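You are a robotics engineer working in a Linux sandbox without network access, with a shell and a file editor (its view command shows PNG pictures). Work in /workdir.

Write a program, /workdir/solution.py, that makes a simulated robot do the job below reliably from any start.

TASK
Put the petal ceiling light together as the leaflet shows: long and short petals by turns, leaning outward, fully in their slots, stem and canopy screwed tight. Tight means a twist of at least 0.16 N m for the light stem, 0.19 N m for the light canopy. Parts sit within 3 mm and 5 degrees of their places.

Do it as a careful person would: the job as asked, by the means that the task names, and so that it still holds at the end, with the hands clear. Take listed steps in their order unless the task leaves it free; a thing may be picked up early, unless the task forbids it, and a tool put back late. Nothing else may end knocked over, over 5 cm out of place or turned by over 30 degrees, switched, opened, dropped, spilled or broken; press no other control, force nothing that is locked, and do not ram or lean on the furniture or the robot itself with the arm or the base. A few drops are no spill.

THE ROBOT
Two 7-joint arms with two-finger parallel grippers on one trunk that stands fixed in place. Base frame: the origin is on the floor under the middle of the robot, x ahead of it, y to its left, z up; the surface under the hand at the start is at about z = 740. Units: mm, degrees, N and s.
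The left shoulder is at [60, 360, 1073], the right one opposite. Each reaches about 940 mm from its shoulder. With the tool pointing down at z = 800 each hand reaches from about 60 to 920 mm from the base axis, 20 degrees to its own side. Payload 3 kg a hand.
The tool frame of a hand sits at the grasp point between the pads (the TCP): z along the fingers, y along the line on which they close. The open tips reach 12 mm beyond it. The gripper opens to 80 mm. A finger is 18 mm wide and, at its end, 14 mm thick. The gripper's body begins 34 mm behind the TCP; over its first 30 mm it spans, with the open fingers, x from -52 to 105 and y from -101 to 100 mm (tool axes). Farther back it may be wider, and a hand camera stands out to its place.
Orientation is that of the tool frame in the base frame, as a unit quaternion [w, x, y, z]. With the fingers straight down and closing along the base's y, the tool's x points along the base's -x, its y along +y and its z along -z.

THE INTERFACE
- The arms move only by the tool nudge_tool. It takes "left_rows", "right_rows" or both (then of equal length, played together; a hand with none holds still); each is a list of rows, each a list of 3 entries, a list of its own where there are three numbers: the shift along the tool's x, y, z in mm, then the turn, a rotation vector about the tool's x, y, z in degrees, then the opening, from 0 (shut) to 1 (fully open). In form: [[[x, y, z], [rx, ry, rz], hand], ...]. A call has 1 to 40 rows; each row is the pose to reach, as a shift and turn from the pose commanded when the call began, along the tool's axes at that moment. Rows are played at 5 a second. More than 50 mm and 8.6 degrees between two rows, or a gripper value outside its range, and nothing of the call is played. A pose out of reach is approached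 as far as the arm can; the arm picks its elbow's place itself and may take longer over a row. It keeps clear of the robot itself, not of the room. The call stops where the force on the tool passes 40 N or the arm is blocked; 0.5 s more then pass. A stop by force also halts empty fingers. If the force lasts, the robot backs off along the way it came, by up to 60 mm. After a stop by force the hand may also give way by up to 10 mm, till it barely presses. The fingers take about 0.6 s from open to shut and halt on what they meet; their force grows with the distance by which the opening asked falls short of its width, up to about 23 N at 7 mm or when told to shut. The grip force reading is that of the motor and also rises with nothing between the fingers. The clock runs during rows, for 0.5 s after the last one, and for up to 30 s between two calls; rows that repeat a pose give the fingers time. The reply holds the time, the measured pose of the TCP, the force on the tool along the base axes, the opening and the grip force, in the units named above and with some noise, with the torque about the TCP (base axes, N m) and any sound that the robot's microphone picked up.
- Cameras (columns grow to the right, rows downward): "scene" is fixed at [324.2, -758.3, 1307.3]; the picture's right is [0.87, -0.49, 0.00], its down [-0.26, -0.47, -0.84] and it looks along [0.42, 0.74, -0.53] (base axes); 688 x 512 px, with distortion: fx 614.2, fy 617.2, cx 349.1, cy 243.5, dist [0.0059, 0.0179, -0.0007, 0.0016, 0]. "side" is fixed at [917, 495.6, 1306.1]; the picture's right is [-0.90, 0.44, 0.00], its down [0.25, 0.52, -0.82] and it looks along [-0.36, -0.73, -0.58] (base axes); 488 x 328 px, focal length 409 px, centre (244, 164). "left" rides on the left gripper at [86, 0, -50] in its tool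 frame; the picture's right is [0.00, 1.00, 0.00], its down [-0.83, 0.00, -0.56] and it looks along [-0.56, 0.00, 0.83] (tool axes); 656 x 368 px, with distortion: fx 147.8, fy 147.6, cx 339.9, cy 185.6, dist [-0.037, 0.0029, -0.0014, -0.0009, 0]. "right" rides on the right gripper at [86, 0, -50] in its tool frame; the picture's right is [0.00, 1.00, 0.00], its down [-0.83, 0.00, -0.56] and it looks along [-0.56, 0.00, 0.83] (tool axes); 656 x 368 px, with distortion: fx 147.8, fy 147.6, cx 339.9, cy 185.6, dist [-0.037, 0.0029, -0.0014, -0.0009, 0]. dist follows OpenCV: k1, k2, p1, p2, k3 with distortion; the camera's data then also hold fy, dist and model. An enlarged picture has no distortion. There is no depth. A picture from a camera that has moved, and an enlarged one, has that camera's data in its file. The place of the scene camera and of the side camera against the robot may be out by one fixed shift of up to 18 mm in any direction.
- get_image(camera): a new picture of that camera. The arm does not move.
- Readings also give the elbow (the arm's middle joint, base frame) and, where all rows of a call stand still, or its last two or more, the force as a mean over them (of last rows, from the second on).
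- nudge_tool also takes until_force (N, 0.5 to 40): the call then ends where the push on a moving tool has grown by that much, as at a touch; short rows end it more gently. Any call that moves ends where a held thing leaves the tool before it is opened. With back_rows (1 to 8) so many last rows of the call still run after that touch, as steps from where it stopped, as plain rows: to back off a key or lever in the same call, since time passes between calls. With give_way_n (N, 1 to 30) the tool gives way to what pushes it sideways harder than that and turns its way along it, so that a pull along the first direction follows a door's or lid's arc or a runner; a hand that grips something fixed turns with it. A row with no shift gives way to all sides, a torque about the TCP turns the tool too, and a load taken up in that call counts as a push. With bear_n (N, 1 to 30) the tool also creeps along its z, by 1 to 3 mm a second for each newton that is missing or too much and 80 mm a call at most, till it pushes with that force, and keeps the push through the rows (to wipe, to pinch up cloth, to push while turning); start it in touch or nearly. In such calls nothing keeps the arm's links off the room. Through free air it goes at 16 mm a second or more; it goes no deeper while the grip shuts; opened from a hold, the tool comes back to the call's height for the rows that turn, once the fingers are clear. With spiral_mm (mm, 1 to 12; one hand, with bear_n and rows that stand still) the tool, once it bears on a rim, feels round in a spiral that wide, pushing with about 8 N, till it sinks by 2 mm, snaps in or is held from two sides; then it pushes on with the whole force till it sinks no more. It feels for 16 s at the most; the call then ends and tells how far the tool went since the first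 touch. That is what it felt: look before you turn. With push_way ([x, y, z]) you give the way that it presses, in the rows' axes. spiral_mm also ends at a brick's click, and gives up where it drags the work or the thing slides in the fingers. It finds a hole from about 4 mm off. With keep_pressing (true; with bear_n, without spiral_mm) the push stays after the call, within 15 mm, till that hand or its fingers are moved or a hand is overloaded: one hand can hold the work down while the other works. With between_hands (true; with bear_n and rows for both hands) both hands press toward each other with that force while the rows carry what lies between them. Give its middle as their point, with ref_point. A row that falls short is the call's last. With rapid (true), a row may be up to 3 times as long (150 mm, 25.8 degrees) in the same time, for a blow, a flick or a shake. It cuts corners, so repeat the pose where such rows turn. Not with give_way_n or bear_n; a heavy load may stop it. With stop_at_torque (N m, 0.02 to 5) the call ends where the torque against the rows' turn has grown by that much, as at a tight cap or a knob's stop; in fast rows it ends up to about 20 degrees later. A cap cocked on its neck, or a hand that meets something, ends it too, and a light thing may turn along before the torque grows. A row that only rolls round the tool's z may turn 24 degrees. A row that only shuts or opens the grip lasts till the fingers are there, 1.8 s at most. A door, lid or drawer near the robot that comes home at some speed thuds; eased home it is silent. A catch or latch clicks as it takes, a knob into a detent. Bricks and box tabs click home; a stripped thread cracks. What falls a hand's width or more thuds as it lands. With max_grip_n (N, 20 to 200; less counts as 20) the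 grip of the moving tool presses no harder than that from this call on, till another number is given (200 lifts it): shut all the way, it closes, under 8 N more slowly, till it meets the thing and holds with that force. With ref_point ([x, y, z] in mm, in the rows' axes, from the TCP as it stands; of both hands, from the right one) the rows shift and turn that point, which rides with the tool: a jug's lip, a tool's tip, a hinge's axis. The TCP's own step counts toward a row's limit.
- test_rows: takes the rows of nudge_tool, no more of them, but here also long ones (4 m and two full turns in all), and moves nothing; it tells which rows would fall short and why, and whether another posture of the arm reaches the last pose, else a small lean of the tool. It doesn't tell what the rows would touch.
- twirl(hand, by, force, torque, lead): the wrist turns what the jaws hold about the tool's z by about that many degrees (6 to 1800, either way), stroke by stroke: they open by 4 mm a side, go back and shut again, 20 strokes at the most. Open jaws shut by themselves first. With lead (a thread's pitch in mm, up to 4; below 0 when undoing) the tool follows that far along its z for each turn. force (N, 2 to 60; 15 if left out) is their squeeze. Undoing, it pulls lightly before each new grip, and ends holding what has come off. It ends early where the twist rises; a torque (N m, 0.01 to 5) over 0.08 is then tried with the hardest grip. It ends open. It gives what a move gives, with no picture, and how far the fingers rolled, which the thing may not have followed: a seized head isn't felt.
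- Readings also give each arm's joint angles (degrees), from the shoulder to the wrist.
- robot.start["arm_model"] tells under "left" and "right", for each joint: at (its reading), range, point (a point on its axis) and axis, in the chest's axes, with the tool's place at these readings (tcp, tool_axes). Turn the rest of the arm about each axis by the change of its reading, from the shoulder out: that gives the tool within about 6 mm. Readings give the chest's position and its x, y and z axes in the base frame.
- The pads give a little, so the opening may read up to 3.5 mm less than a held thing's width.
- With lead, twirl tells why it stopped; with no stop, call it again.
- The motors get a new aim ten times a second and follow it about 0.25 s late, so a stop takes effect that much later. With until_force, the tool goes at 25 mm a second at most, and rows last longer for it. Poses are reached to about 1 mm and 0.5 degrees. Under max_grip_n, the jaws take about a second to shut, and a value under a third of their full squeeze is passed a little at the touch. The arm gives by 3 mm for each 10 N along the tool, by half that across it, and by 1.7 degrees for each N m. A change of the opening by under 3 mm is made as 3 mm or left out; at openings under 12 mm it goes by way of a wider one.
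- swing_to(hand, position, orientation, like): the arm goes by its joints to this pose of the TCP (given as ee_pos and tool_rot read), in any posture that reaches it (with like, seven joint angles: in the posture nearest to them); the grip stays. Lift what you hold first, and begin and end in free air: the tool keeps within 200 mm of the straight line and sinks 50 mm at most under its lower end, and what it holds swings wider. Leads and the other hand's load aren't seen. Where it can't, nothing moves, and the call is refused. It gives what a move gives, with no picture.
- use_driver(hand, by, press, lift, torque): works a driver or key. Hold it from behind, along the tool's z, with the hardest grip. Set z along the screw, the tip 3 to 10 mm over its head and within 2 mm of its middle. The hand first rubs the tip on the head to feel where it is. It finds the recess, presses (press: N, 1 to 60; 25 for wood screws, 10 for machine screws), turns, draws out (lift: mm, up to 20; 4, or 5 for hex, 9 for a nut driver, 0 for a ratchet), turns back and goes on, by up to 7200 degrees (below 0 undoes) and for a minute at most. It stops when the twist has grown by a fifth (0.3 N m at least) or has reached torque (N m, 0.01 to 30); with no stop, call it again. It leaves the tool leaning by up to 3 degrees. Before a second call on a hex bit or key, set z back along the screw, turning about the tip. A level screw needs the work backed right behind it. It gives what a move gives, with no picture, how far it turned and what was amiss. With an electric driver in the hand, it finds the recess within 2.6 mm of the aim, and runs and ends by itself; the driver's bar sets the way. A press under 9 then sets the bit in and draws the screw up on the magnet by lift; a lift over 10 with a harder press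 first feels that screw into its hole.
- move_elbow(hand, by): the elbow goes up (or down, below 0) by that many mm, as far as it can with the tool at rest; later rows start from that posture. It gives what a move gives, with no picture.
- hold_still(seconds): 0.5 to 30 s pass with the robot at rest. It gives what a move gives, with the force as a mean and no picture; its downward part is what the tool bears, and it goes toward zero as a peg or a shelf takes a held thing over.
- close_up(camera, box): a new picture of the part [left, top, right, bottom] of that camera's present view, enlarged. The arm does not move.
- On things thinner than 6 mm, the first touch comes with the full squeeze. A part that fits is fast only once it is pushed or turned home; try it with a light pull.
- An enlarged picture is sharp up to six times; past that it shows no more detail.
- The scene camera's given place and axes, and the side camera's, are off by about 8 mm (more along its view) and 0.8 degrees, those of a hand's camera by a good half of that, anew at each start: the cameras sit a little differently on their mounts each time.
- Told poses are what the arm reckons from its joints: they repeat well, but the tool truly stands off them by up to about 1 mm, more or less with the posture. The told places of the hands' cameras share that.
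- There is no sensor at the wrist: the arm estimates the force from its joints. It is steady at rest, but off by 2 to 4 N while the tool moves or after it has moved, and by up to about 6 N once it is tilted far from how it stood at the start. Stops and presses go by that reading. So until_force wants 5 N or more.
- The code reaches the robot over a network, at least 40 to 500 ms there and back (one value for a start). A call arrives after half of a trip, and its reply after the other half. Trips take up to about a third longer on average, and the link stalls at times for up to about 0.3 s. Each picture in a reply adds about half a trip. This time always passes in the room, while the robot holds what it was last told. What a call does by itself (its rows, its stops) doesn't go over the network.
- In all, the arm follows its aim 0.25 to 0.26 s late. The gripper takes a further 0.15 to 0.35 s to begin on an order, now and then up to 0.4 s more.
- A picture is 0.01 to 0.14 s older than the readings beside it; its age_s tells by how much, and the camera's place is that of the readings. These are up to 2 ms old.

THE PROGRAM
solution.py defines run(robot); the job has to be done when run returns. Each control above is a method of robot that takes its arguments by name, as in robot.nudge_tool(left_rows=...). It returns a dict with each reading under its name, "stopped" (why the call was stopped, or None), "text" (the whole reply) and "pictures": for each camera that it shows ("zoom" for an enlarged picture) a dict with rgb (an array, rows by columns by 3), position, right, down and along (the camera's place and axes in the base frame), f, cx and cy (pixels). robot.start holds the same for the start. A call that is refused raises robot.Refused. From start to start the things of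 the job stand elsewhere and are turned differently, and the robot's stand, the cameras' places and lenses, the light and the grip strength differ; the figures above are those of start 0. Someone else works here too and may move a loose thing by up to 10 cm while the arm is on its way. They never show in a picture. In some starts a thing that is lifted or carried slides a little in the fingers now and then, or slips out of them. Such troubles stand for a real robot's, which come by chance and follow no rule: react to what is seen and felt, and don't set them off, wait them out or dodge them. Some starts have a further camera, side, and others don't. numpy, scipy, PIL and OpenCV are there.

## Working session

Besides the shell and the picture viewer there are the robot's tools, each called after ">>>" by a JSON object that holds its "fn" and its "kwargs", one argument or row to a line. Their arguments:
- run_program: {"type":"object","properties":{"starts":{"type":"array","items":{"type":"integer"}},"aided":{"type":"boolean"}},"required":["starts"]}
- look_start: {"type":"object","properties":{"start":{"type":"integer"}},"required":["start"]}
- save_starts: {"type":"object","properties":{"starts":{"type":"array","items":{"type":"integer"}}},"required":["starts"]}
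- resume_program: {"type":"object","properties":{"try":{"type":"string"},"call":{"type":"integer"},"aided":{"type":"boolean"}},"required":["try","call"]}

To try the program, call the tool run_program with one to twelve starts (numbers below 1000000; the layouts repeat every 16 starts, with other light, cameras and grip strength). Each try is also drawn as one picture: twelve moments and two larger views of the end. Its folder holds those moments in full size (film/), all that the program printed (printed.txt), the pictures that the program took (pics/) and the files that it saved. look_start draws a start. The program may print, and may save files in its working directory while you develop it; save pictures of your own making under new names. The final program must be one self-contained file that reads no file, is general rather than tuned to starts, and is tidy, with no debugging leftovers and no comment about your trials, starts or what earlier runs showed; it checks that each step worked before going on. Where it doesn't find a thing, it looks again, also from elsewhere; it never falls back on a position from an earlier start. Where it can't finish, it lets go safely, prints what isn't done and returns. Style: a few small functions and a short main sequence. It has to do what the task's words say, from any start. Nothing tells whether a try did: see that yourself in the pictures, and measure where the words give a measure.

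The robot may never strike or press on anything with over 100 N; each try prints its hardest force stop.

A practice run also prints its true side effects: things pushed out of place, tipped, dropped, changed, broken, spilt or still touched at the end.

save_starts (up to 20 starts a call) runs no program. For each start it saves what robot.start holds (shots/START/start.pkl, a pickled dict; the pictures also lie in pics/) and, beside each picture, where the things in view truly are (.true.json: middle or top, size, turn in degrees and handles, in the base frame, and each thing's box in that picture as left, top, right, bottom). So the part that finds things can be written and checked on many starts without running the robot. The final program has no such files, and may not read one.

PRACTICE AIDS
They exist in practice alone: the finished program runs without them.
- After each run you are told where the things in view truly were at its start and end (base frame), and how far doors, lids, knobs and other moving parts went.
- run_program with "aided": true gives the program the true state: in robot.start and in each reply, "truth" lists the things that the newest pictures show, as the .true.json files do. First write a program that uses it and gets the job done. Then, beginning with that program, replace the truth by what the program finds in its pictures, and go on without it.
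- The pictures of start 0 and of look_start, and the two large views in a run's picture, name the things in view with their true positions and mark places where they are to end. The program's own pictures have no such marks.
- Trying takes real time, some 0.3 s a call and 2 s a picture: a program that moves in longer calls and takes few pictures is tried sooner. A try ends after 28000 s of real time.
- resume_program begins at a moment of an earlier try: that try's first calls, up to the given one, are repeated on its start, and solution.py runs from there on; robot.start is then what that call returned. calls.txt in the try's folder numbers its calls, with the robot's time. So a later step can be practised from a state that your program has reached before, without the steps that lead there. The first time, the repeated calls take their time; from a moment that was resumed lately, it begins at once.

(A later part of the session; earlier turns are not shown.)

>>> {"fn": "run_program", "kwargs": {
  "starts": [69,71,77,70,65,67,76,78],
  "aided": true
}}

```text
start 69: the program ran to its end; ended at 2403 s after 990 calls; force stops 0; side effects: none; picture: runs/027_start69/film.png
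truly, at the start (base frame, mm): ceiling light hub middle [669.0, -120.0, 772.0], turned -101.0 degrees; long brass petal middle [480.0, -263.0, 751.0], turned 99.0 degrees; long brass petal middle [563.0, -327.0, 753.0], turned -150.0 degrees; long brass petal middle [676.0, -290.0, 813.0], turned -95.0 degrees; long brass petal middle [738.0, -295.0, 813.0], turned -95.0 degrees; long brass petal middle [799.0, -301.0, 813.0], turned -95.0 degrees; short copper petal middle [882.0, 158.0, 748.0], turned 96.0 degrees; short copper petal middle [747.0, 122.0, 797.0], turned 90.0 degrees; short copper petal middle [685.0, 122.0, 797.0], turned 90.0 degrees; short copper petal middle [606.0, 238.0, 746.0], turned -158.0 degrees; short copper petal middle [458.0, 115.0, 746.0], turned -169.0 degrees; opal light ring middle [484.0, -61.0, 755.0], turned -134.0 degrees; light stem middle [790.0, -80.0, 817.0], turned 90.0 degrees; light canopy middle [780.0, -146.0, 766.0], turned -11.0 degrees; miniature lamp middle [635.0, 275.0, 757.0], turned -94.0 degrees; brass petal block middle [677.0, -282.0, 751.0], turned -95.0 degrees
truly, at the end (base frame, mm): ceiling light hub middle [669.0, -120.0, 772.0], turned -100.0 degrees; long brass petal middle [480.0, -263.0, 751.0], turned 99.0 degrees; long brass petal middle [563.0, -327.0, 753.0], turned -150.0 degrees; long brass petal middle [676.0, -290.0, 813.0], turned -95.0 degrees; long brass petal middle [738.0, -295.0, 813.0], turned -95.0 degrees; long brass petal middle [799.0, -301.0, 813.0], turned -95.0 degrees; short copper petal middle [895.0, 190.0, 746.0], turned 76.0 degrees; short copper petal middle [603.0, -128.0, 801.0], turned -172.0 degrees; short copper petal middle [640.0, -60.0, 801.0], turned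 116.0 degrees; short copper petal middle [727.0, -151.0, 801.0], turned -28.0 degrees; short copper petal middle [656.0, -184.0, 802.0], turned -100.0 degrees; opal light ring middle [668.0, -120.0, 781.0], turned 9.0 degrees; light stem middle [790.0, -80.0, 817.0], turned 90.0 degrees; light canopy middle [780.0, -146.0, 766.0], turned -11.0 degrees; miniature armchair middle [780.0, 285.0, 764.0], turned -96.0 degrees; miniature plant middle [705.0, 265.0, 764.0], turned -83.0 degrees
),_S.update(k=_S.get('k',0)+1),1/(_S['k']<32)))
                                                                                                                                                                                                         ~^^~~~~~~~~~~~
ZeroDivisionError: division by zero

calls 990 t2403 cpu691 mem435 [1, 4, 0, 0, 0] ['463:short petal slipped from between fingers', '467:short petal is not where it was', '599:short petal has been moved', '867:short petal has been moved']

start 71: the program ran to its end; ended at 3124 s after 1239 calls; force stops 0; side effects: none; picture: runs/027_start71/film.png
truly, at the start (base frame, mm): ceiling light hub middle [589.0, 22.0, 772.0], turned -85.0 degrees; long brass petal middle [492.0, -227.0, 748.0], turned -114.0 degrees; long brass petal middle [550.0, -121.0, 748.0], turned 69.0 degrees; long brass petal middle [719.0, -70.0, 748.0], turned 170.0 degrees; long brass petal middle [747.0, -192.0, 813.0], turned -90.0 degrees; long brass petal middle [809.0, -192.0, 813.0], turned -90.0 degrees; short copper petal middle [864.0, 275.0, 747.0], turned 82.0 degrees; short copper petal middle [722.0, 302.0, 748.0], turned 14.0 degrees; short copper petal middle [621.0, 131.0, 746.0], turned 0.0 degrees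; short copper petal middle [579.0, 223.0, 773.0], turned 87.0 degrees; short copper petal middle [419.0, 266.0, 746.0], turned -103.0 degrees; opal light ring middle [728.0, 79.0, 755.0], turned 171.0 degrees; light stem middle [790.0, 20.0, 817.0], turned 90.0 degrees; light canopy middle [790.0, -60.0, 766.0], turned 90.0 degrees; brass petal block middle [685.0, -184.0, 751.0], turned -90.0 degrees; miniature lamp middle [635.0, 375.0, 757.0], turned -94.0 degrees
truly, at the end (base frame, mm): ceiling light hub middle [589.0, 22.0, 772.0], turned -85.0 degrees; long brass petal middle [640.0, -36.0, 818.0], turned -49.0 degrees; long brass petal middle [550.0, -43.0, 818.0], turned -121.0 degrees; long brass petal middle [659.0, 51.0, 818.0], turned 23.0 degrees; long brass petal middle [515.0, 39.0, 818.0], turned 167.0 degrees; long brass petal middle [583.0, 97.0, 818.0], turned 95.0 degrees; short copper petal middle [546.0, 72.0, 801.0], turned 131.0 degrees; short copper petal middle [654.0, 7.0, 801.0], turned -13.0 degrees; short copper petal middle [594.0, -44.0, 801.0], turned -85.0 degrees; short copper petal middle [624.0, 78.0, 801.0], turned 59.0 degrees; short copper petal middle [529.0, -4.0, 801.0], turned -157.0 degrees; opal light ring middle [590.0, 22.0, 781.0], turned -61.0 degrees; light stem middle [600.0, -362.0, 809.0], turned 142.0 degrees; light canopy middle [800.0, -59.0, 766.0], turned 104.0 degrees; brass petal block middle [697.0, -185.0, 751.0], turned -90.0 degrees; miniature orange cushion middle [555.0, 550.0, 753.0], turned -92.0 degrees
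),_S.update(k=_S.get('k',0)+1),1/(_S['k']<32)))
                                                                                                                                                                                                         ~^^~~~~~~~~~~~
ZeroDivisionError: division by zero

calls 1239 t3124 cpu688 mem546 [1, 5, 5, 0, 0] ['611:long petal slipped from between fingers', '629:long petal slipped from between fingers', '638:long petal is not where it was', '750:long petal slipped from between fingers', '763:long petal is not in right hand', '1063:no grasp is free on long petal', '1169:stem is not in left hand']

start 77: the program ran to its end; ended at 1978 s after 867 calls; force stops 0; side effects: none; picture: runs/027_start77/film.png
truly, at the start (base frame, mm): ceiling light hub middle [508.0, -98.0, 772.0], turned -177.0 degrees; long brass petal middle [611.0, -507.0, 760.0], turned -41.0 degrees; long brass petal middle [636.0, -199.0, 746.0], turned -146.0 degrees; long brass petal middle [691.0, -392.0, 813.0], turned -68.0 degrees; long brass petal middle [749.0, -369.0, 813.0], turned -68.0 degrees; long brass petal middle [806.0, -346.0, 813.0], turned -68.0 degrees; short copper petal middle [859.0, 72.0, 797.0], turned 90.0 degrees; short copper petal middle [861.0, 175.0, 746.0], turned 64.0 degrees; short copper petal middle [735.0, 72.0, 797.0], turned 90.0 degrees; short copper petal middle [624.0, -20.0, 746.0], turned -30.0 degrees; short copper petal middle [578.0, 72.0, 753.0], turned 147.0 degrees; opal light ring middle [586.0, 186.0, 755.0], turned -58.0 degrees; light stem middle [783.0, -149.0, 817.0], turned 86.0 degrees; light canopy middle [778.0, -229.0, 766.0], turned 86.0 degrees; brass petal block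 middle [688.0, -384.0, 751.0], turned -68.0 degrees; miniature lamp middle [685.0, 225.0, 757.0], turned -94.0 degrees
truly, at the end (base frame, mm): ceiling light hub middle [509.0, -96.0, 772.0], turned 175.0 degrees; long brass petal middle [526.0, -171.0, 818.0], turned -77.0 degrees; long brass petal middle [585.0, -103.0, 818.0], turned -5.0 degrees; long brass petal middle [539.0, -26.0, 818.0], turned 67.0 degrees; long brass petal middle [452.0, -46.0, 818.0], turned 139.0 degrees; long brass petal middle [444.0, -136.0, 818.0], turned -149.0 degrees; short copper petal middle [559.0, -139.0, 801.0], turned -41.0 degrees; short copper petal middle [494.0, -32.0, 801.0], turned 103.0 degrees; short copper petal middle [484.0, -157.0, 801.0], turned -113.0 degrees; short copper petal middle [443.0, -91.0, 801.0], turned 175.0 degrees; short copper petal middle [566.0, -63.0, 801.0], turned 31.0 degrees; opal light ring middle [509.0, -97.0, 781.0], turned 57.0 degrees; light stem middle [509.0, -96.0, 865.0], turned -139.0 degrees; light canopy middle [509.0, -96.0, 944.0], turned 55.0 degrees
calls 867 t1978 cpu385 mem397 [1, 5, 5, 1, 1] []

start 70: the program ran to its end; ended at 2417 s after 1061 calls; force stops 0; side effects: none; picture: runs/027_start70/film.png
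truly, at the start (base frame, mm): ceiling light hub middle [361.0, -302.0, 772.0], turned -71.0 degrees; long brass petal middle [472.0, -326.0, 753.0], turned -107.0 degrees; long brass petal middle [515.0, -266.0, 813.0], turned -75.0 degrees; long brass petal middle [575.0, -251.0, 813.0], turned -75.0 degrees; long brass petal middle [635.0, -432.0, 746.0], turned -50.0 degrees; long brass petal middle [695.0, -220.0, 813.0], turned -75.0 degrees; short copper petal middle [735.0, 119.0, 797.0], turned 93.0 degrees; short copper petal middle [673.0, 115.0, 797.0], turned 93.0 degrees; short copper petal middle [611.0, 111.0, 797.0], turned 93.0 degrees; short copper petal middle [549.0, 108.0, 797.0], turned 93.0 degrees; short copper petal middle [547.0, -37.0, 746.0], turned -24.0 degrees; opal light ring middle [690.0, -14.0, 755.0], turned 144.0 degrees; light stem middle [785.0, -102.0, 817.0], turned 91.0 degrees; light canopy middle [797.0, -175.0, 766.0], turned -174.0 degrees; copper petal block middle [611.0, 114.0, 751.0], turned 93.0 degrees; brass petal block middle [573.0, -243.0, 751.0], turned -75.0 degrees
truly, at the end (base frame, mm): ceiling light hub middle [362.0, -302.0, 772.0], turned -77.0 degrees; long brass petal middle [331.0, -372.0, 818.0], turned -113.0 degrees; long brass petal middle [427.0, -263.0, 818.0], turned 31.0 degrees; long brass petal middle [345.0, -228.0, 818.0], turned 103.0 degrees; long brass petal middle [286.0, -295.0, 818.0], turned 175.0 degrees; long brass petal middle [419.0, -352.0, 818.0], turned -41.0 degrees; short copper petal middle [377.0, -366.0, 801.0], turned -77.0 degrees; short copper petal middle [387.0, -241.0, 801.0], turned 67.0 degrees; short copper petal middle [312.0, -259.0, 801.0], turned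 139.0 degrees; short copper petal middle [305.0, -336.0, 801.0], turned -149.0 degrees; short copper petal middle [427.0, -308.0, 801.0], turned -5.0 degrees; opal light ring middle [362.0, -302.0, 781.0], turned 64.0 degrees; light stem middle [362.0, -302.0, 865.0], turned 31.0 degrees; light canopy middle [362.0, -302.0, 944.0], turned -71.0 degrees; miniature orange cushion middle [555.0, 450.0, 753.0], turned -92.0 degrees
calls 1061 t2417 cpu423 mem444 [1, 5, 5, 1, 1] ['655:long petal is not in right hand', '737:left arm has no clear way']

start 65: the program ran to its end; ended at 2786 s after 1057 calls; force stops 0; side effects: none; picture: runs/027_start65/film.png
truly, at the start (base frame, mm): ceiling light hub middle [597.0, -24.0, 772.0], turned -98.0 degrees; long brass petal middle [519.0, -331.0, 746.0], turned 97.0 degrees; long brass petal middle [674.0, -198.0, 767.0], turned -171.0 degrees; long brass petal middle [735.0, -292.0, 813.0], turned -90.0 degrees; long brass petal middle [797.0, -292.0, 813.0], turned -90.0 degrees; long brass petal middle [782.0, -442.0, 746.0], turned 56.0 degrees; short copper petal middle [803.0, 180.0, 797.0], turned 98.0 degrees; short copper petal middle [742.0, 171.0, 797.0], turned 98.0 degrees; short copper petal middle [681.0, 162.0, 797.0], turned 98.0 degrees; short copper petal middle [740.0, 42.0, 748.0], turned 120.0 degrees; short copper petal middle [552.0, 163.0, 773.0], turned -54.0 degrees; opal light ring middle [733.0, -103.0, 755.0], turned -4.0 degrees; light stem middle [840.0, -80.0, 817.0], turned 90.0 degrees; light canopy middle [840.0, -160.0, 766.0], turned 90.0 degrees; miniature lamp middle [685.0, 275.0, 757.0], turned -94.0 degrees; copper petal block middle [680.0, 164.0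, 751.0], turned 98.0 degrees
truly, at the end (base frame, mm): ceiling light hub middle [598.0, -22.0, 772.0], turned -115.0 degrees; long brass petal middle [674.0, -31.0, 818.0], turned -7.0 degrees; long brass petal middle [542.0, 30.0, 818.0], turned 137.0 degrees; long brass petal middle [531.0, -59.0, 818.0], turned -151.0 degrees; long brass petal middle [630.0, 48.0, 818.0], turned 65.0 degrees; long brass petal middle [613.0, -96.0, 818.0], turned -79.0 degrees; short copper petal middle [646.0, -67.0, 801.0], turned -43.0 degrees; short copper petal middle [570.0, -81.0, 801.0], turned -115.0 degrees; short copper petal middle [532.0, -14.0, 801.0], turned 173.0 degrees; short copper petal middle [656.0, 10.0, 801.0], turned 29.0 degrees; short copper petal middle [586.0, 43.0, 801.0], turned 101.0 degrees; opal light ring middle [598.0, -23.0, 781.0], turned -144.0 degrees; light stem middle [598.0, -22.0, 865.0], turned -144.0 degrees; light canopy middle [598.0, -22.0, 944.0], turned 62.0 degrees
calls 1057 t2785 cpu409 mem450 [1, 5, 5, 1, 1] ['249:short petal is not in left hand', '305:short petal slipped from between fingers', '373:short petal is not where it was', '851:stem is not in right hand']

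start 67: the program ran to its end; ended at 2614 s after 1115 calls; force stops 0; side effects: none; picture: runs/027_start67/film.png
truly, at the start (base frame, mm): ceiling light hub middle [688.0, -16.0, 772.0], turned -91.0 degrees; long brass petal middle [548.0, -193.0, 746.0], turned 83.0 degrees; long brass petal middle [668.0, -166.0, 746.0], turned 10.0 degrees; long brass petal middle [711.0, -274.0, 813.0], turned -88.0 degrees; long brass petal middle [773.0, -271.0, 813.0], turned -88.0 degrees; long brass petal middle [835.0, -269.0, 813.0], turned -88.0 degrees; short copper petal middle [807.0, 230.0, 773.0], turned -120.0 degrees; short copper petal middle [735.0, 75.0, 748.0], turned -36.0 degrees; short copper petal middle [717.0, 216.0, 797.0], turned 84.0 degrees; short copper petal middle [655.0, 222.0, 797.0], turned 84.0 degrees; short copper petal middle [591.0, 283.0, 751.0], turned 52.0 degrees; opal light ring middle [575.0, 44.0, 755.0], turned 65.0 degrees; light stem middle [840.0, -30.0, 817.0], turned 90.0 degrees; light canopy middle [821.0, -122.0, 766.0], turned -135.0 degrees; miniature lamp middle [685.0, 325.0, 757.0], turned -94.0 degrees; brass petal block middle [711.0, -266.0, 751.0], turned -88.0 degrees
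truly, at the end (base frame, mm): ceiling light hub middle [688.0, -17.0, 772.0], turned -100.0 degrees; long brass petal middle [743.0, 36.0, 818.0], turned 44.0 degrees; long brass petal middle [675.0, -92.0, 818.0], turned -100.0 degrees; long brass petal middle [655.0, 51.0, 818.0], turned 116.0 degrees; long brass petal middle [613.0, -28.0, 818.0], turned -172.0 degrees; long brass petal middle [755.0, -53.0, 818.0], turned -28.0 degrees; short copper petal middle [717.0, -76.0, 801.0], turned -64.0 degrees; short copper petal middle [699.0, 48.0, 801.0], turned 80.0 degrees; short copper petal middle [630.0, 14.0, 801.0], turned 152.0 degrees; short copper petal middle [640.0, -63.0, 801.0], turned -136.0 degrees; short copper petal middle [753.0, -8.0, 801.0], turned 8.0 degrees; opal light ring middle [689.0, -17.0, 781.0], turned -47.0 degrees; light stem middle [688.0, -17.0, 865.0], turned -44.0 degrees; light canopy middle [688.0, -17.0, 944.0], turned -33.0 degrees
calls 1115 t2614 cpu456 mem494 [1, 5, 5, 1, 1] ['458:short petal cannot be passed to other ha', '473:short petal is not where it was', '735:long petal is not in right hand']

start 76: the program ran to its end; ended at 2703 s after 1270 calls; force stops 0; side effects: none; picture: runs/027_start76/film.png
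truly, at the start (base frame, mm): ceiling light hub middle [672.0, 61.0, 772.0], turned 17.0 degrees; long brass petal middle [548.0, -285.0, 746.0], turned 145.0 degrees; long brass petal middle [619.0, -128.0, 764.0], turned -142.0 degrees; long brass petal middle [655.0, -204.0, 813.0], turned -93.0 degrees; long brass petal middle [716.0, -207.0, 813.0], turned -93.0 degrees; long brass petal middle [778.0, -211.0, 813.0], turned -93.0 degrees; short copper petal middle [846.0, 314.0, 746.0], turned 165.0 degrees; short copper petal middle [745.0, 342.0, 748.0], turned 142.0 degrees; short copper petal middle [691.0, 165.0, 748.0], turned -139.0 degrees; short copper petal middle [451.0, 77.0, 746.0], turned -36.0 degrees; short copper petal middle [519.0, 193.0, 748.0], turned 133.0 degrees; opal light ring middle [790.0, 100.0, 763.0], turned 90.0 degrees; light stem middle [790.0, 20.0, 817.0], turned 90.0 degrees; light canopy middle [790.0, -60.0, 766.0], turned 90.0 degrees; brass petal block middle [655.0, -196.0, 751.0], turned -93.0 degrees; miniature lamp middle [635.0, 375.0, 757.0], turned -94.0 degrees
truly, at the end (base frame, mm): ceiling light hub middle [673.0, 59.0, 772.0], turned 13.0 degrees; long brass petal middle [743.0, 29.0, 818.0], turned -23.0 degrees; long brass petal middle [723.0, 116.0, 818.0], turned 49.0 degrees; long brass petal middle [599.0, 41.0, 818.0], turned -167.0 degrees; long brass petal middle [634.0, 124.0, 818.0], turned 121.0 degrees; long brass petal middle [666.0, -17.0, 818.0], turned -95.0 degrees; short copper petal middle [707.0, 2.0, 801.0], turned -59.0 degrees; short copper petal middle [737.0, 73.0, 801.0], turned 13.0 degrees; short copper petal middle [679.0, 124.0, 801.0], turned 85.0 degrees; short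 copper petal middle [629.0, 9.0, 801.0], turned -131.0 degrees; short copper petal middle [612.0, 84.0, 801.0], turned 157.0 degrees; opal light ring middle [672.0, 59.0, 781.0], turned 40.0 degrees; light stem middle [673.0, 59.0, 865.0], turned -75.0 degrees; light canopy middle [790.0, -60.0, 766.0], turned 90.0 degrees; light parts board middle [790.0, 20.0, 749.0], turned -90.0 degrees; ceiling light leaflet middle [941.0, 20.0, 873.0], turned -90.0 degrees
),_S.update(k=_S.get('k',0)+1),1/(_S['k']<32)))
                                                                                                                                                                                                         ~^^~~~~~~~~~~~
ZeroDivisionError: division by zero

calls 1270 t2703 cpu535 mem467 [1, 5, 5, 1, 0] ['468:short petal slipped from between fingers', '487:short petal is not in left hand', '646:short petal slipped from between fingers', '944:left arm has no clear way', '1001:stem has been moved', '1235:no grasp is free on canopy', '1244:no grasp is free on canopy', '1252:no grasp is free on canopy', '1261:no grasp is free on canopy', '1270:no grasp is free on canopy']

start 78: the program ran to its end; ended at 2722 s after 1189 calls; force stops 0; side effects: none; picture: runs/027_start78/film.png
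truly, at the start (base frame, mm): ceiling light hub middle [568.0, -3.0, 772.0], turned 21.0 degrees; long brass petal middle [451.0, -187.0, 746.0], turned -36.0 degrees; long brass petal middle [673.0, -142.0, 813.0], turned -90.0 degrees; long brass petal middle [778.0, -220.0, 746.0], turned -154.0 degrees; long brass petal middle [797.0, -142.0, 813.0], turned -90.0 degrees; long brass petal middle [859.0, -142.0, 813.0], turned -90.0 degrees; short copper petal middle [814.0, 275.0, 797.0], turned 81.0 degrees; short copper petal middle [753.0, 285.0, 797.0], turned 81.0 degrees; short copper petal middle [733.0, 109.0, 748.0], turned -5.0 degrees; short copper petal middle [662.0, 97.0, 746.0], turned 39.0 degrees; short copper petal middle [560.0, 95.0, 746.0], turned 29.0 degrees; opal light ring middle [734.0, 24.0, 755.0], turned 64.0 degrees; light stem middle [840.0, 70.0, 817.0], turned 90.0 degrees; light canopy middle [840.0, -10.0, 766.0], turned 90.0 degrees; copper petal block middle [692.0, 297.0, 751.0], turned 81.0 degrees; miniature lamp middle [685.0, 425.0, 757.0], turned -94.0 degrees
truly, at the end (base frame, mm): ceiling light hub middle [569.0, -7.0, 772.0], turned 11.0 degrees; long brass petal middle [518.0, -63.0, 818.0], turned -133.0 degrees; long brass petal middle [607.0, -73.0, 818.0], turned -61.0 degrees; long brass petal middle [644.0, 8.0, 818.0], turned 11.0 degrees; long brass petal middle [500.0, 24.0, 818.0], turned 155.0 degrees; long brass petal middle [578.0, 69.0, 818.0], turned 83.0 degrees; short copper petal middle [505.0, -20.0, 801.0], turned -169.0 degrees; short copper petal middle [537.0, 51.0, 801.0], turned 119.0 degrees; short copper petal middle [614.0, 41.0, 801.0], turned 47.0 degrees; short copper petal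 middle [629.0, -34.0, 801.0], turned -25.0 degrees; short copper petal middle [562.0, -73.0, 801.0], turned -97.0 degrees; opal light ring middle [570.0, -8.0, 781.0], turned -45.0 degrees; light stem middle [569.0, -7.0, 865.0], turned -58.0 degrees; light canopy middle [569.0, -7.0, 944.0], turned -158.0 degrees; miniature orange cushion middle [605.0, 600.0, 753.0], turned -92.0 degrees
calls 1189 t2722 cpu396 mem407 [1, 5, 5, 1, 1] ['773:right arm was stopped: stopped in row 1 ', '817:no grasp is free on canopy', '829:right arm was stopped: stopped in row 1 ', '875:no grasp is free on canopy', '886:right arm was stopped: stopped in row 5 ', '930:no grasp is free on canopy', '941:right arm was stopped: stopped in row 5 ', '987:no grasp is free on canopy', '998:right arm was stopped: stopped in row 5 ', '1042:no grasp is free on canopy', '1053:right arm was stopped: stopped in row 5']
```

```bash
cd /workdir; cat > ev.sh <<'E'
#!/bin/sh
# ev.sh run from to pattern [width]
awk -F'[][ ]' -v a=$2 -v b=$3 '{n=$2+0; if(n>=a && n<=b) print}' runs/$1*/log.txt | grep -E "${4:-TROUBLE|plan_drag|dragged|set_down|UNWIND| grasp|stop }" | sed -E 's/ [0-9]+s\]/]/; s/ petal//g; s/([0-9]\.[0-9])[0-9]{3,}/\1/g; s/  +/ /g; s/\[ /[/g; s/truth/T/; s/ @ .*//; s/stopped in row/row/' | cut -c1-${5:-175}
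E
chmod +x ev.sh; ./ev.sh 027_start69 330 990 | head -50; grep -c UNWIND runs/027*/log.txt
```

```text
[380] plan_drag left short[882 159 749] inf [0.85, 0.0, -0.53] [-24. 0.] open 0.0 at [878.2 192.9 755.9] [0.6 -0. -0.8] swing -0.0
[397] dragged [-15.2 -0. 1.6] [3. -30. 3.] s0.87 T[0.4 -0.6 -0.3]
[404] plan_drag left short[867 158 750] inf [0.72, 0.5, -0.48] [-6.2 23.2] open 0.0 at [863.9 152. 759.2] [0.4 -0. -0.9] swing -0.0
[422] dragged [5.2 19.5 -1.6] [2. 2. 2.] s0.97 T[0.2 0.1 -0.3]
[429] plan_drag left short[872 178 748] inf [0.75, 0.48, -0.46] [-21.2 21.2] open 0.0 at [869.6 171.6 757.5] [0.4 -0. -0.9] swing -0.0
[445] dragged [-12.6 18.1 0.1] [0. -0. 1.] s0.94 T[-0.2 -0.3 -0.3]
[452] grasp w36/43@29 tilt9 c3.7 11.7
[452] plan_drag left short[859 196 748] 11.7 [0.75, 0.48, -0.46] None
[463] TROUBLE Trouble the short slipped from between the fingers
[467] TROUBLE Lost the short is not where it was
[512] plan_drag left short[888 193 748] inf [0.75, -0.48, -0.45] [6. -10.4] open 80.0 at [868.5 195.6 742. ] [-0. -0. -1.] swing 7.0
[528] dragged [0.8 -0.4 -0.2] [-0. -0. 1.] s0.79 T[-0.3 -0.4 0.1]
[533] plan_drag left short[888 192 748] inf [0.75, -0.48, -0.46] [-5.2 -3. ] open 80.0 at [881.2 160.1 749.8] [0.2 -0.4 -0.9] swing 0.0
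[550] dragged [0.2 -0.1 -0.2] [0. -0. -0.] s0.84 T[-0.6 -0.3 -0.2]
[555] plan_drag left short[888 192 748] inf [0.75, -0.48, -0.45] [6. -10.4] open 80.0 at [869.3 194.9 742. ] [-0. -0. -1.] swing 7.0
[570] dragged [0.8 0.1 -0.1] [-0. 0. 1.] s0.81 T[-0.3 -0.3 -0.2]
[575] plan_drag left short[889 192 748] inf [0.75, -0.47, -0.46] [-23.2 6.2] open 80.0 at [882.5 159.8 749.4] [0.3 -0.5 -0.8] swing -0.0
[592] dragged [-3.9 0.8 -1.5] [-4. -28. -0.] s0.95 T[-0.5 0. -0.5]
[596] plan_drag left short[885 193 747] inf [0.87, 0.0, -0.5] [10.4 -6. ] open 80.0 at [861.3 215.4 742. ] [-0.1 -0.1 -1. ] swing -2.0
[599] TROUBLE Lost the short has been moved
[643] plan_drag left short[886 193 746] inf [0.87, 0.0, -0.5] [10.4 -6. ] open 80.0 at [861.6 215.6 742. ] [0. 0.2 -1. ] swing -2.0
[659] dragged [3. -1.4 -0.2] [-0. 0. -3.] s0.95 T[-0.5 -0.6 -0.2]
[664] plan_drag left short[888 191 747] inf [0.86, 0.0, -0.5] [8.5 -8.5] open 80.0 at [865.1 212.4 742. ] [-0. -0. -1.] swing 5.0
[679] dragged [0.9 -0.2 -0.1] [0. -0. -0.] s0.88 T[-0.4 -0.2 -0.6]
[684] plan_drag left short[890 191 746] inf [0.86, 0.0, -0.5] [8.5 -8.5] open 80.0 at [866.2 212.1 742. ] [-0. -0. -1.] swing 5.0
[698] dragged [0.6 -0.3 0.6] [-0. 0. -0.] s0.86 T[0.9 0.2 -0.8]
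[703] plan_drag left short[890 191 746] inf [0.86, 0.0, -0.5] [10.4 6. ] open 80.0 at [865.4 184.5 742. ] [-0. -0. -1.] swing -2.0
[717] dragged [2.1 0.3 -0.2] [-0. -0. 1.] s0.86 T[0.5 -0.1 -0.3]
[722] plan_drag left short[893 191 746] inf [0.86, 0.0, -0.5] [8.5 -8.5] open 80.0 at [869.4 211.9 742. ] [-0. -0. -1.] swing 5.0
[738] dragged [0.8 -0.3 0.2] [0. -0. 0.] s0.88 T[-0.6 -0.6 -0.5]
[743] plan_drag left short[894 191 746] inf [0.86, 0.0, -0.5] [8.5 -8.5] open 80.0 at [870.3 213.8 742. ] [0. 0.2 -1. ] swing 4.0
[759] dragged [1.5 -0.5 -0.2] [0. -0. -1.] s0.99 T[-0. -0.2 -0.3]
[764] plan_drag left short[895 190 746] inf [0.86, 0.0, -0.5] [8.5 8.5] open 80.0 at [870.2 197.9 742. ] [-0. -0. -1.] swing -5.0
[777] dragged [-0.1 0. 0.4] [-0. -0. -0.] s0.87 T[0.2 -0.1 -0.6]
[782] plan_drag left short[895 190 746] inf [0.86, 0.0, -0.5] [8.5 8.5] open 80.0 at [870.3 198.1 742. ] [-0. -0. -1.] swing -5.0
[798] dragged [-0.2 -0.3 0.4] [-0. -0. -0.] s0.85 T[0.2 0. -0.8]
[803] plan_drag left short[895 190 746] inf [0.86, 0.0, -0.5] [8.5 8.5] open 80.0 at [870.3 197.8 742. ] [-0. -0. -1.] swing -4.0
[819] dragged [0. -0.1 0.2] [-0. 0. -0.] s0.87 T[-0. 0.2 -0.6]
[824] plan_drag left short[895 190 746] inf [0.86, 0.0, -0.5] [8.5 8.5] open 80.0 at [870.5 197.7 742. ] [-0. -0. -1.] swing -4.0
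[838] dragged [-0.6 0.1 0.4] [-0. 0. 0.] s0.86 T[0.4 0. -0.8]
[843] plan_drag left short[895 190 747] inf [0.86, 0.0, -0.5] [8.5 8.5] open 80.0 at [870. 198. 742.] [-0. -0. -1.] swing -4.0
[857] dragged [-0.2 -0.1 0.5] [-0. -0. -0.] s0.87 T[0.4 0. -1. ]
[862] plan_drag left short[895 190 747] inf [0.86, 0.0, -0.5] [8.5 8.5] open 80.0 at [870.1 197.7 742. ] [-0. -0. -1.] swing -5.0
[867] TROUBLE Lost the short has been moved
[911] plan_drag left short[895 190 747] inf [0.86, 0.0, -0.5] [8.5 8.5] open 80.0 at [869.9 198. 742. ] [-0. -0. -1.] swing -4.0
[926] dragged [0.1 -0.2 -0.2] [-0. -0. -0.] s0.87 T[0.3 0. -0.7]
[931] plan_drag left short[895 190 746] inf [0.86, 0.0, -0.5] [8.5 8.5] open 80.0 at [870.3 198. 742. ] [-0. -0. -1.] swing -4.0
[947] dragged [-0. -0.1 0.2] [0. -0. 0.] s0.86 T[-0. -0. -0.4]
[952] plan_drag left short[895 190 746] inf [0.86, 0.0, -0.5] [8.5 8.5] open 80.0 at [870.2 197.7 742. ] [-0. -0. -1.] swing -5.0
[968] dragged [0. 0.2 0.3] [-0. 0. -0.] s0.86 T[0. -0.1 -0.7]
runs/027_start65/log.txt:4
runs/027_start67/log.txt:4
runs/027_start69/log.txt:0
runs/027_start70/log.txt:5
runs/027_start71/log.txt:2
runs/027_start76/log.txt:3
runs/027_start77/log.txt:2
runs/027_start78/log.txt:4
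```

```bash
cd /workdir; ls; wc -l src/*.py; ls runs | tail -20
```

```text
__pycache__
b.sh
data
dev
ev.sh
lg.sh
mk.sh
mont.py
pics
runs
shots
solution.py
src
src_v1
src_v2
start0
tr.py
v
   106 src/00_head.py
   162 src/05_shapes.py
   265 src/10_vision.py
   202 src/15_search.py
    46 src/20_kinematics.py
    89 src/25_room.py
   282 src/30_arm.py
   185 src/35_looking.py
   173 src/40_grasps.py
   169 src/45_handling.py
   140 src/46_dragging.py
    96 src/48_mounting.py
   137 src/50_main.py
  2052 total
## context 4
Petal blade has V section (creased) - model refit. resume works (dev/resume.txt -> runs/N/st/<call>.pkl). ./lg.sh run from to [drop-pattern] shows log compactly. dev/ed.py sub/fn edit helpers. d.state(run,n), near(c,x,y).
Starts in one run_program call run in parallel; real time = .3/call + 2/picture + CPU.
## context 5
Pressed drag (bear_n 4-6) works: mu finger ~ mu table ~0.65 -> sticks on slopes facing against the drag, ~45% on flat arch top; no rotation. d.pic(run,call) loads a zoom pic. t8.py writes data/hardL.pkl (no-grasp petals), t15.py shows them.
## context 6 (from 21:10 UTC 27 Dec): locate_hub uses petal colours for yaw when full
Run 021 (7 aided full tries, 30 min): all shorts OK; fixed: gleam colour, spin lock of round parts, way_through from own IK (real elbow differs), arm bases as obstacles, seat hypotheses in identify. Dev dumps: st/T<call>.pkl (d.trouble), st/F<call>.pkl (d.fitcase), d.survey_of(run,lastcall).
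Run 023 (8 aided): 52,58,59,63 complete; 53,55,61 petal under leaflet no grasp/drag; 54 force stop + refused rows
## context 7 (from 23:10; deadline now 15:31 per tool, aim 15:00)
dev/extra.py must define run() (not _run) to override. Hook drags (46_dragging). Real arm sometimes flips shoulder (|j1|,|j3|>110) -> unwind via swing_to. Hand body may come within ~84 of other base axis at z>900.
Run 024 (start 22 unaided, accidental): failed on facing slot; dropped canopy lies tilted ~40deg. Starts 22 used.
022_start49
023_start52
023_start53
023_start54
023_start55
023_start58
023_start59
023_start61
023_start63
024_start22
025_start22
026_start22
027_start65
027_start67
027_start69
027_start70
027_start71
027_start76
027_start77
027_start78
```

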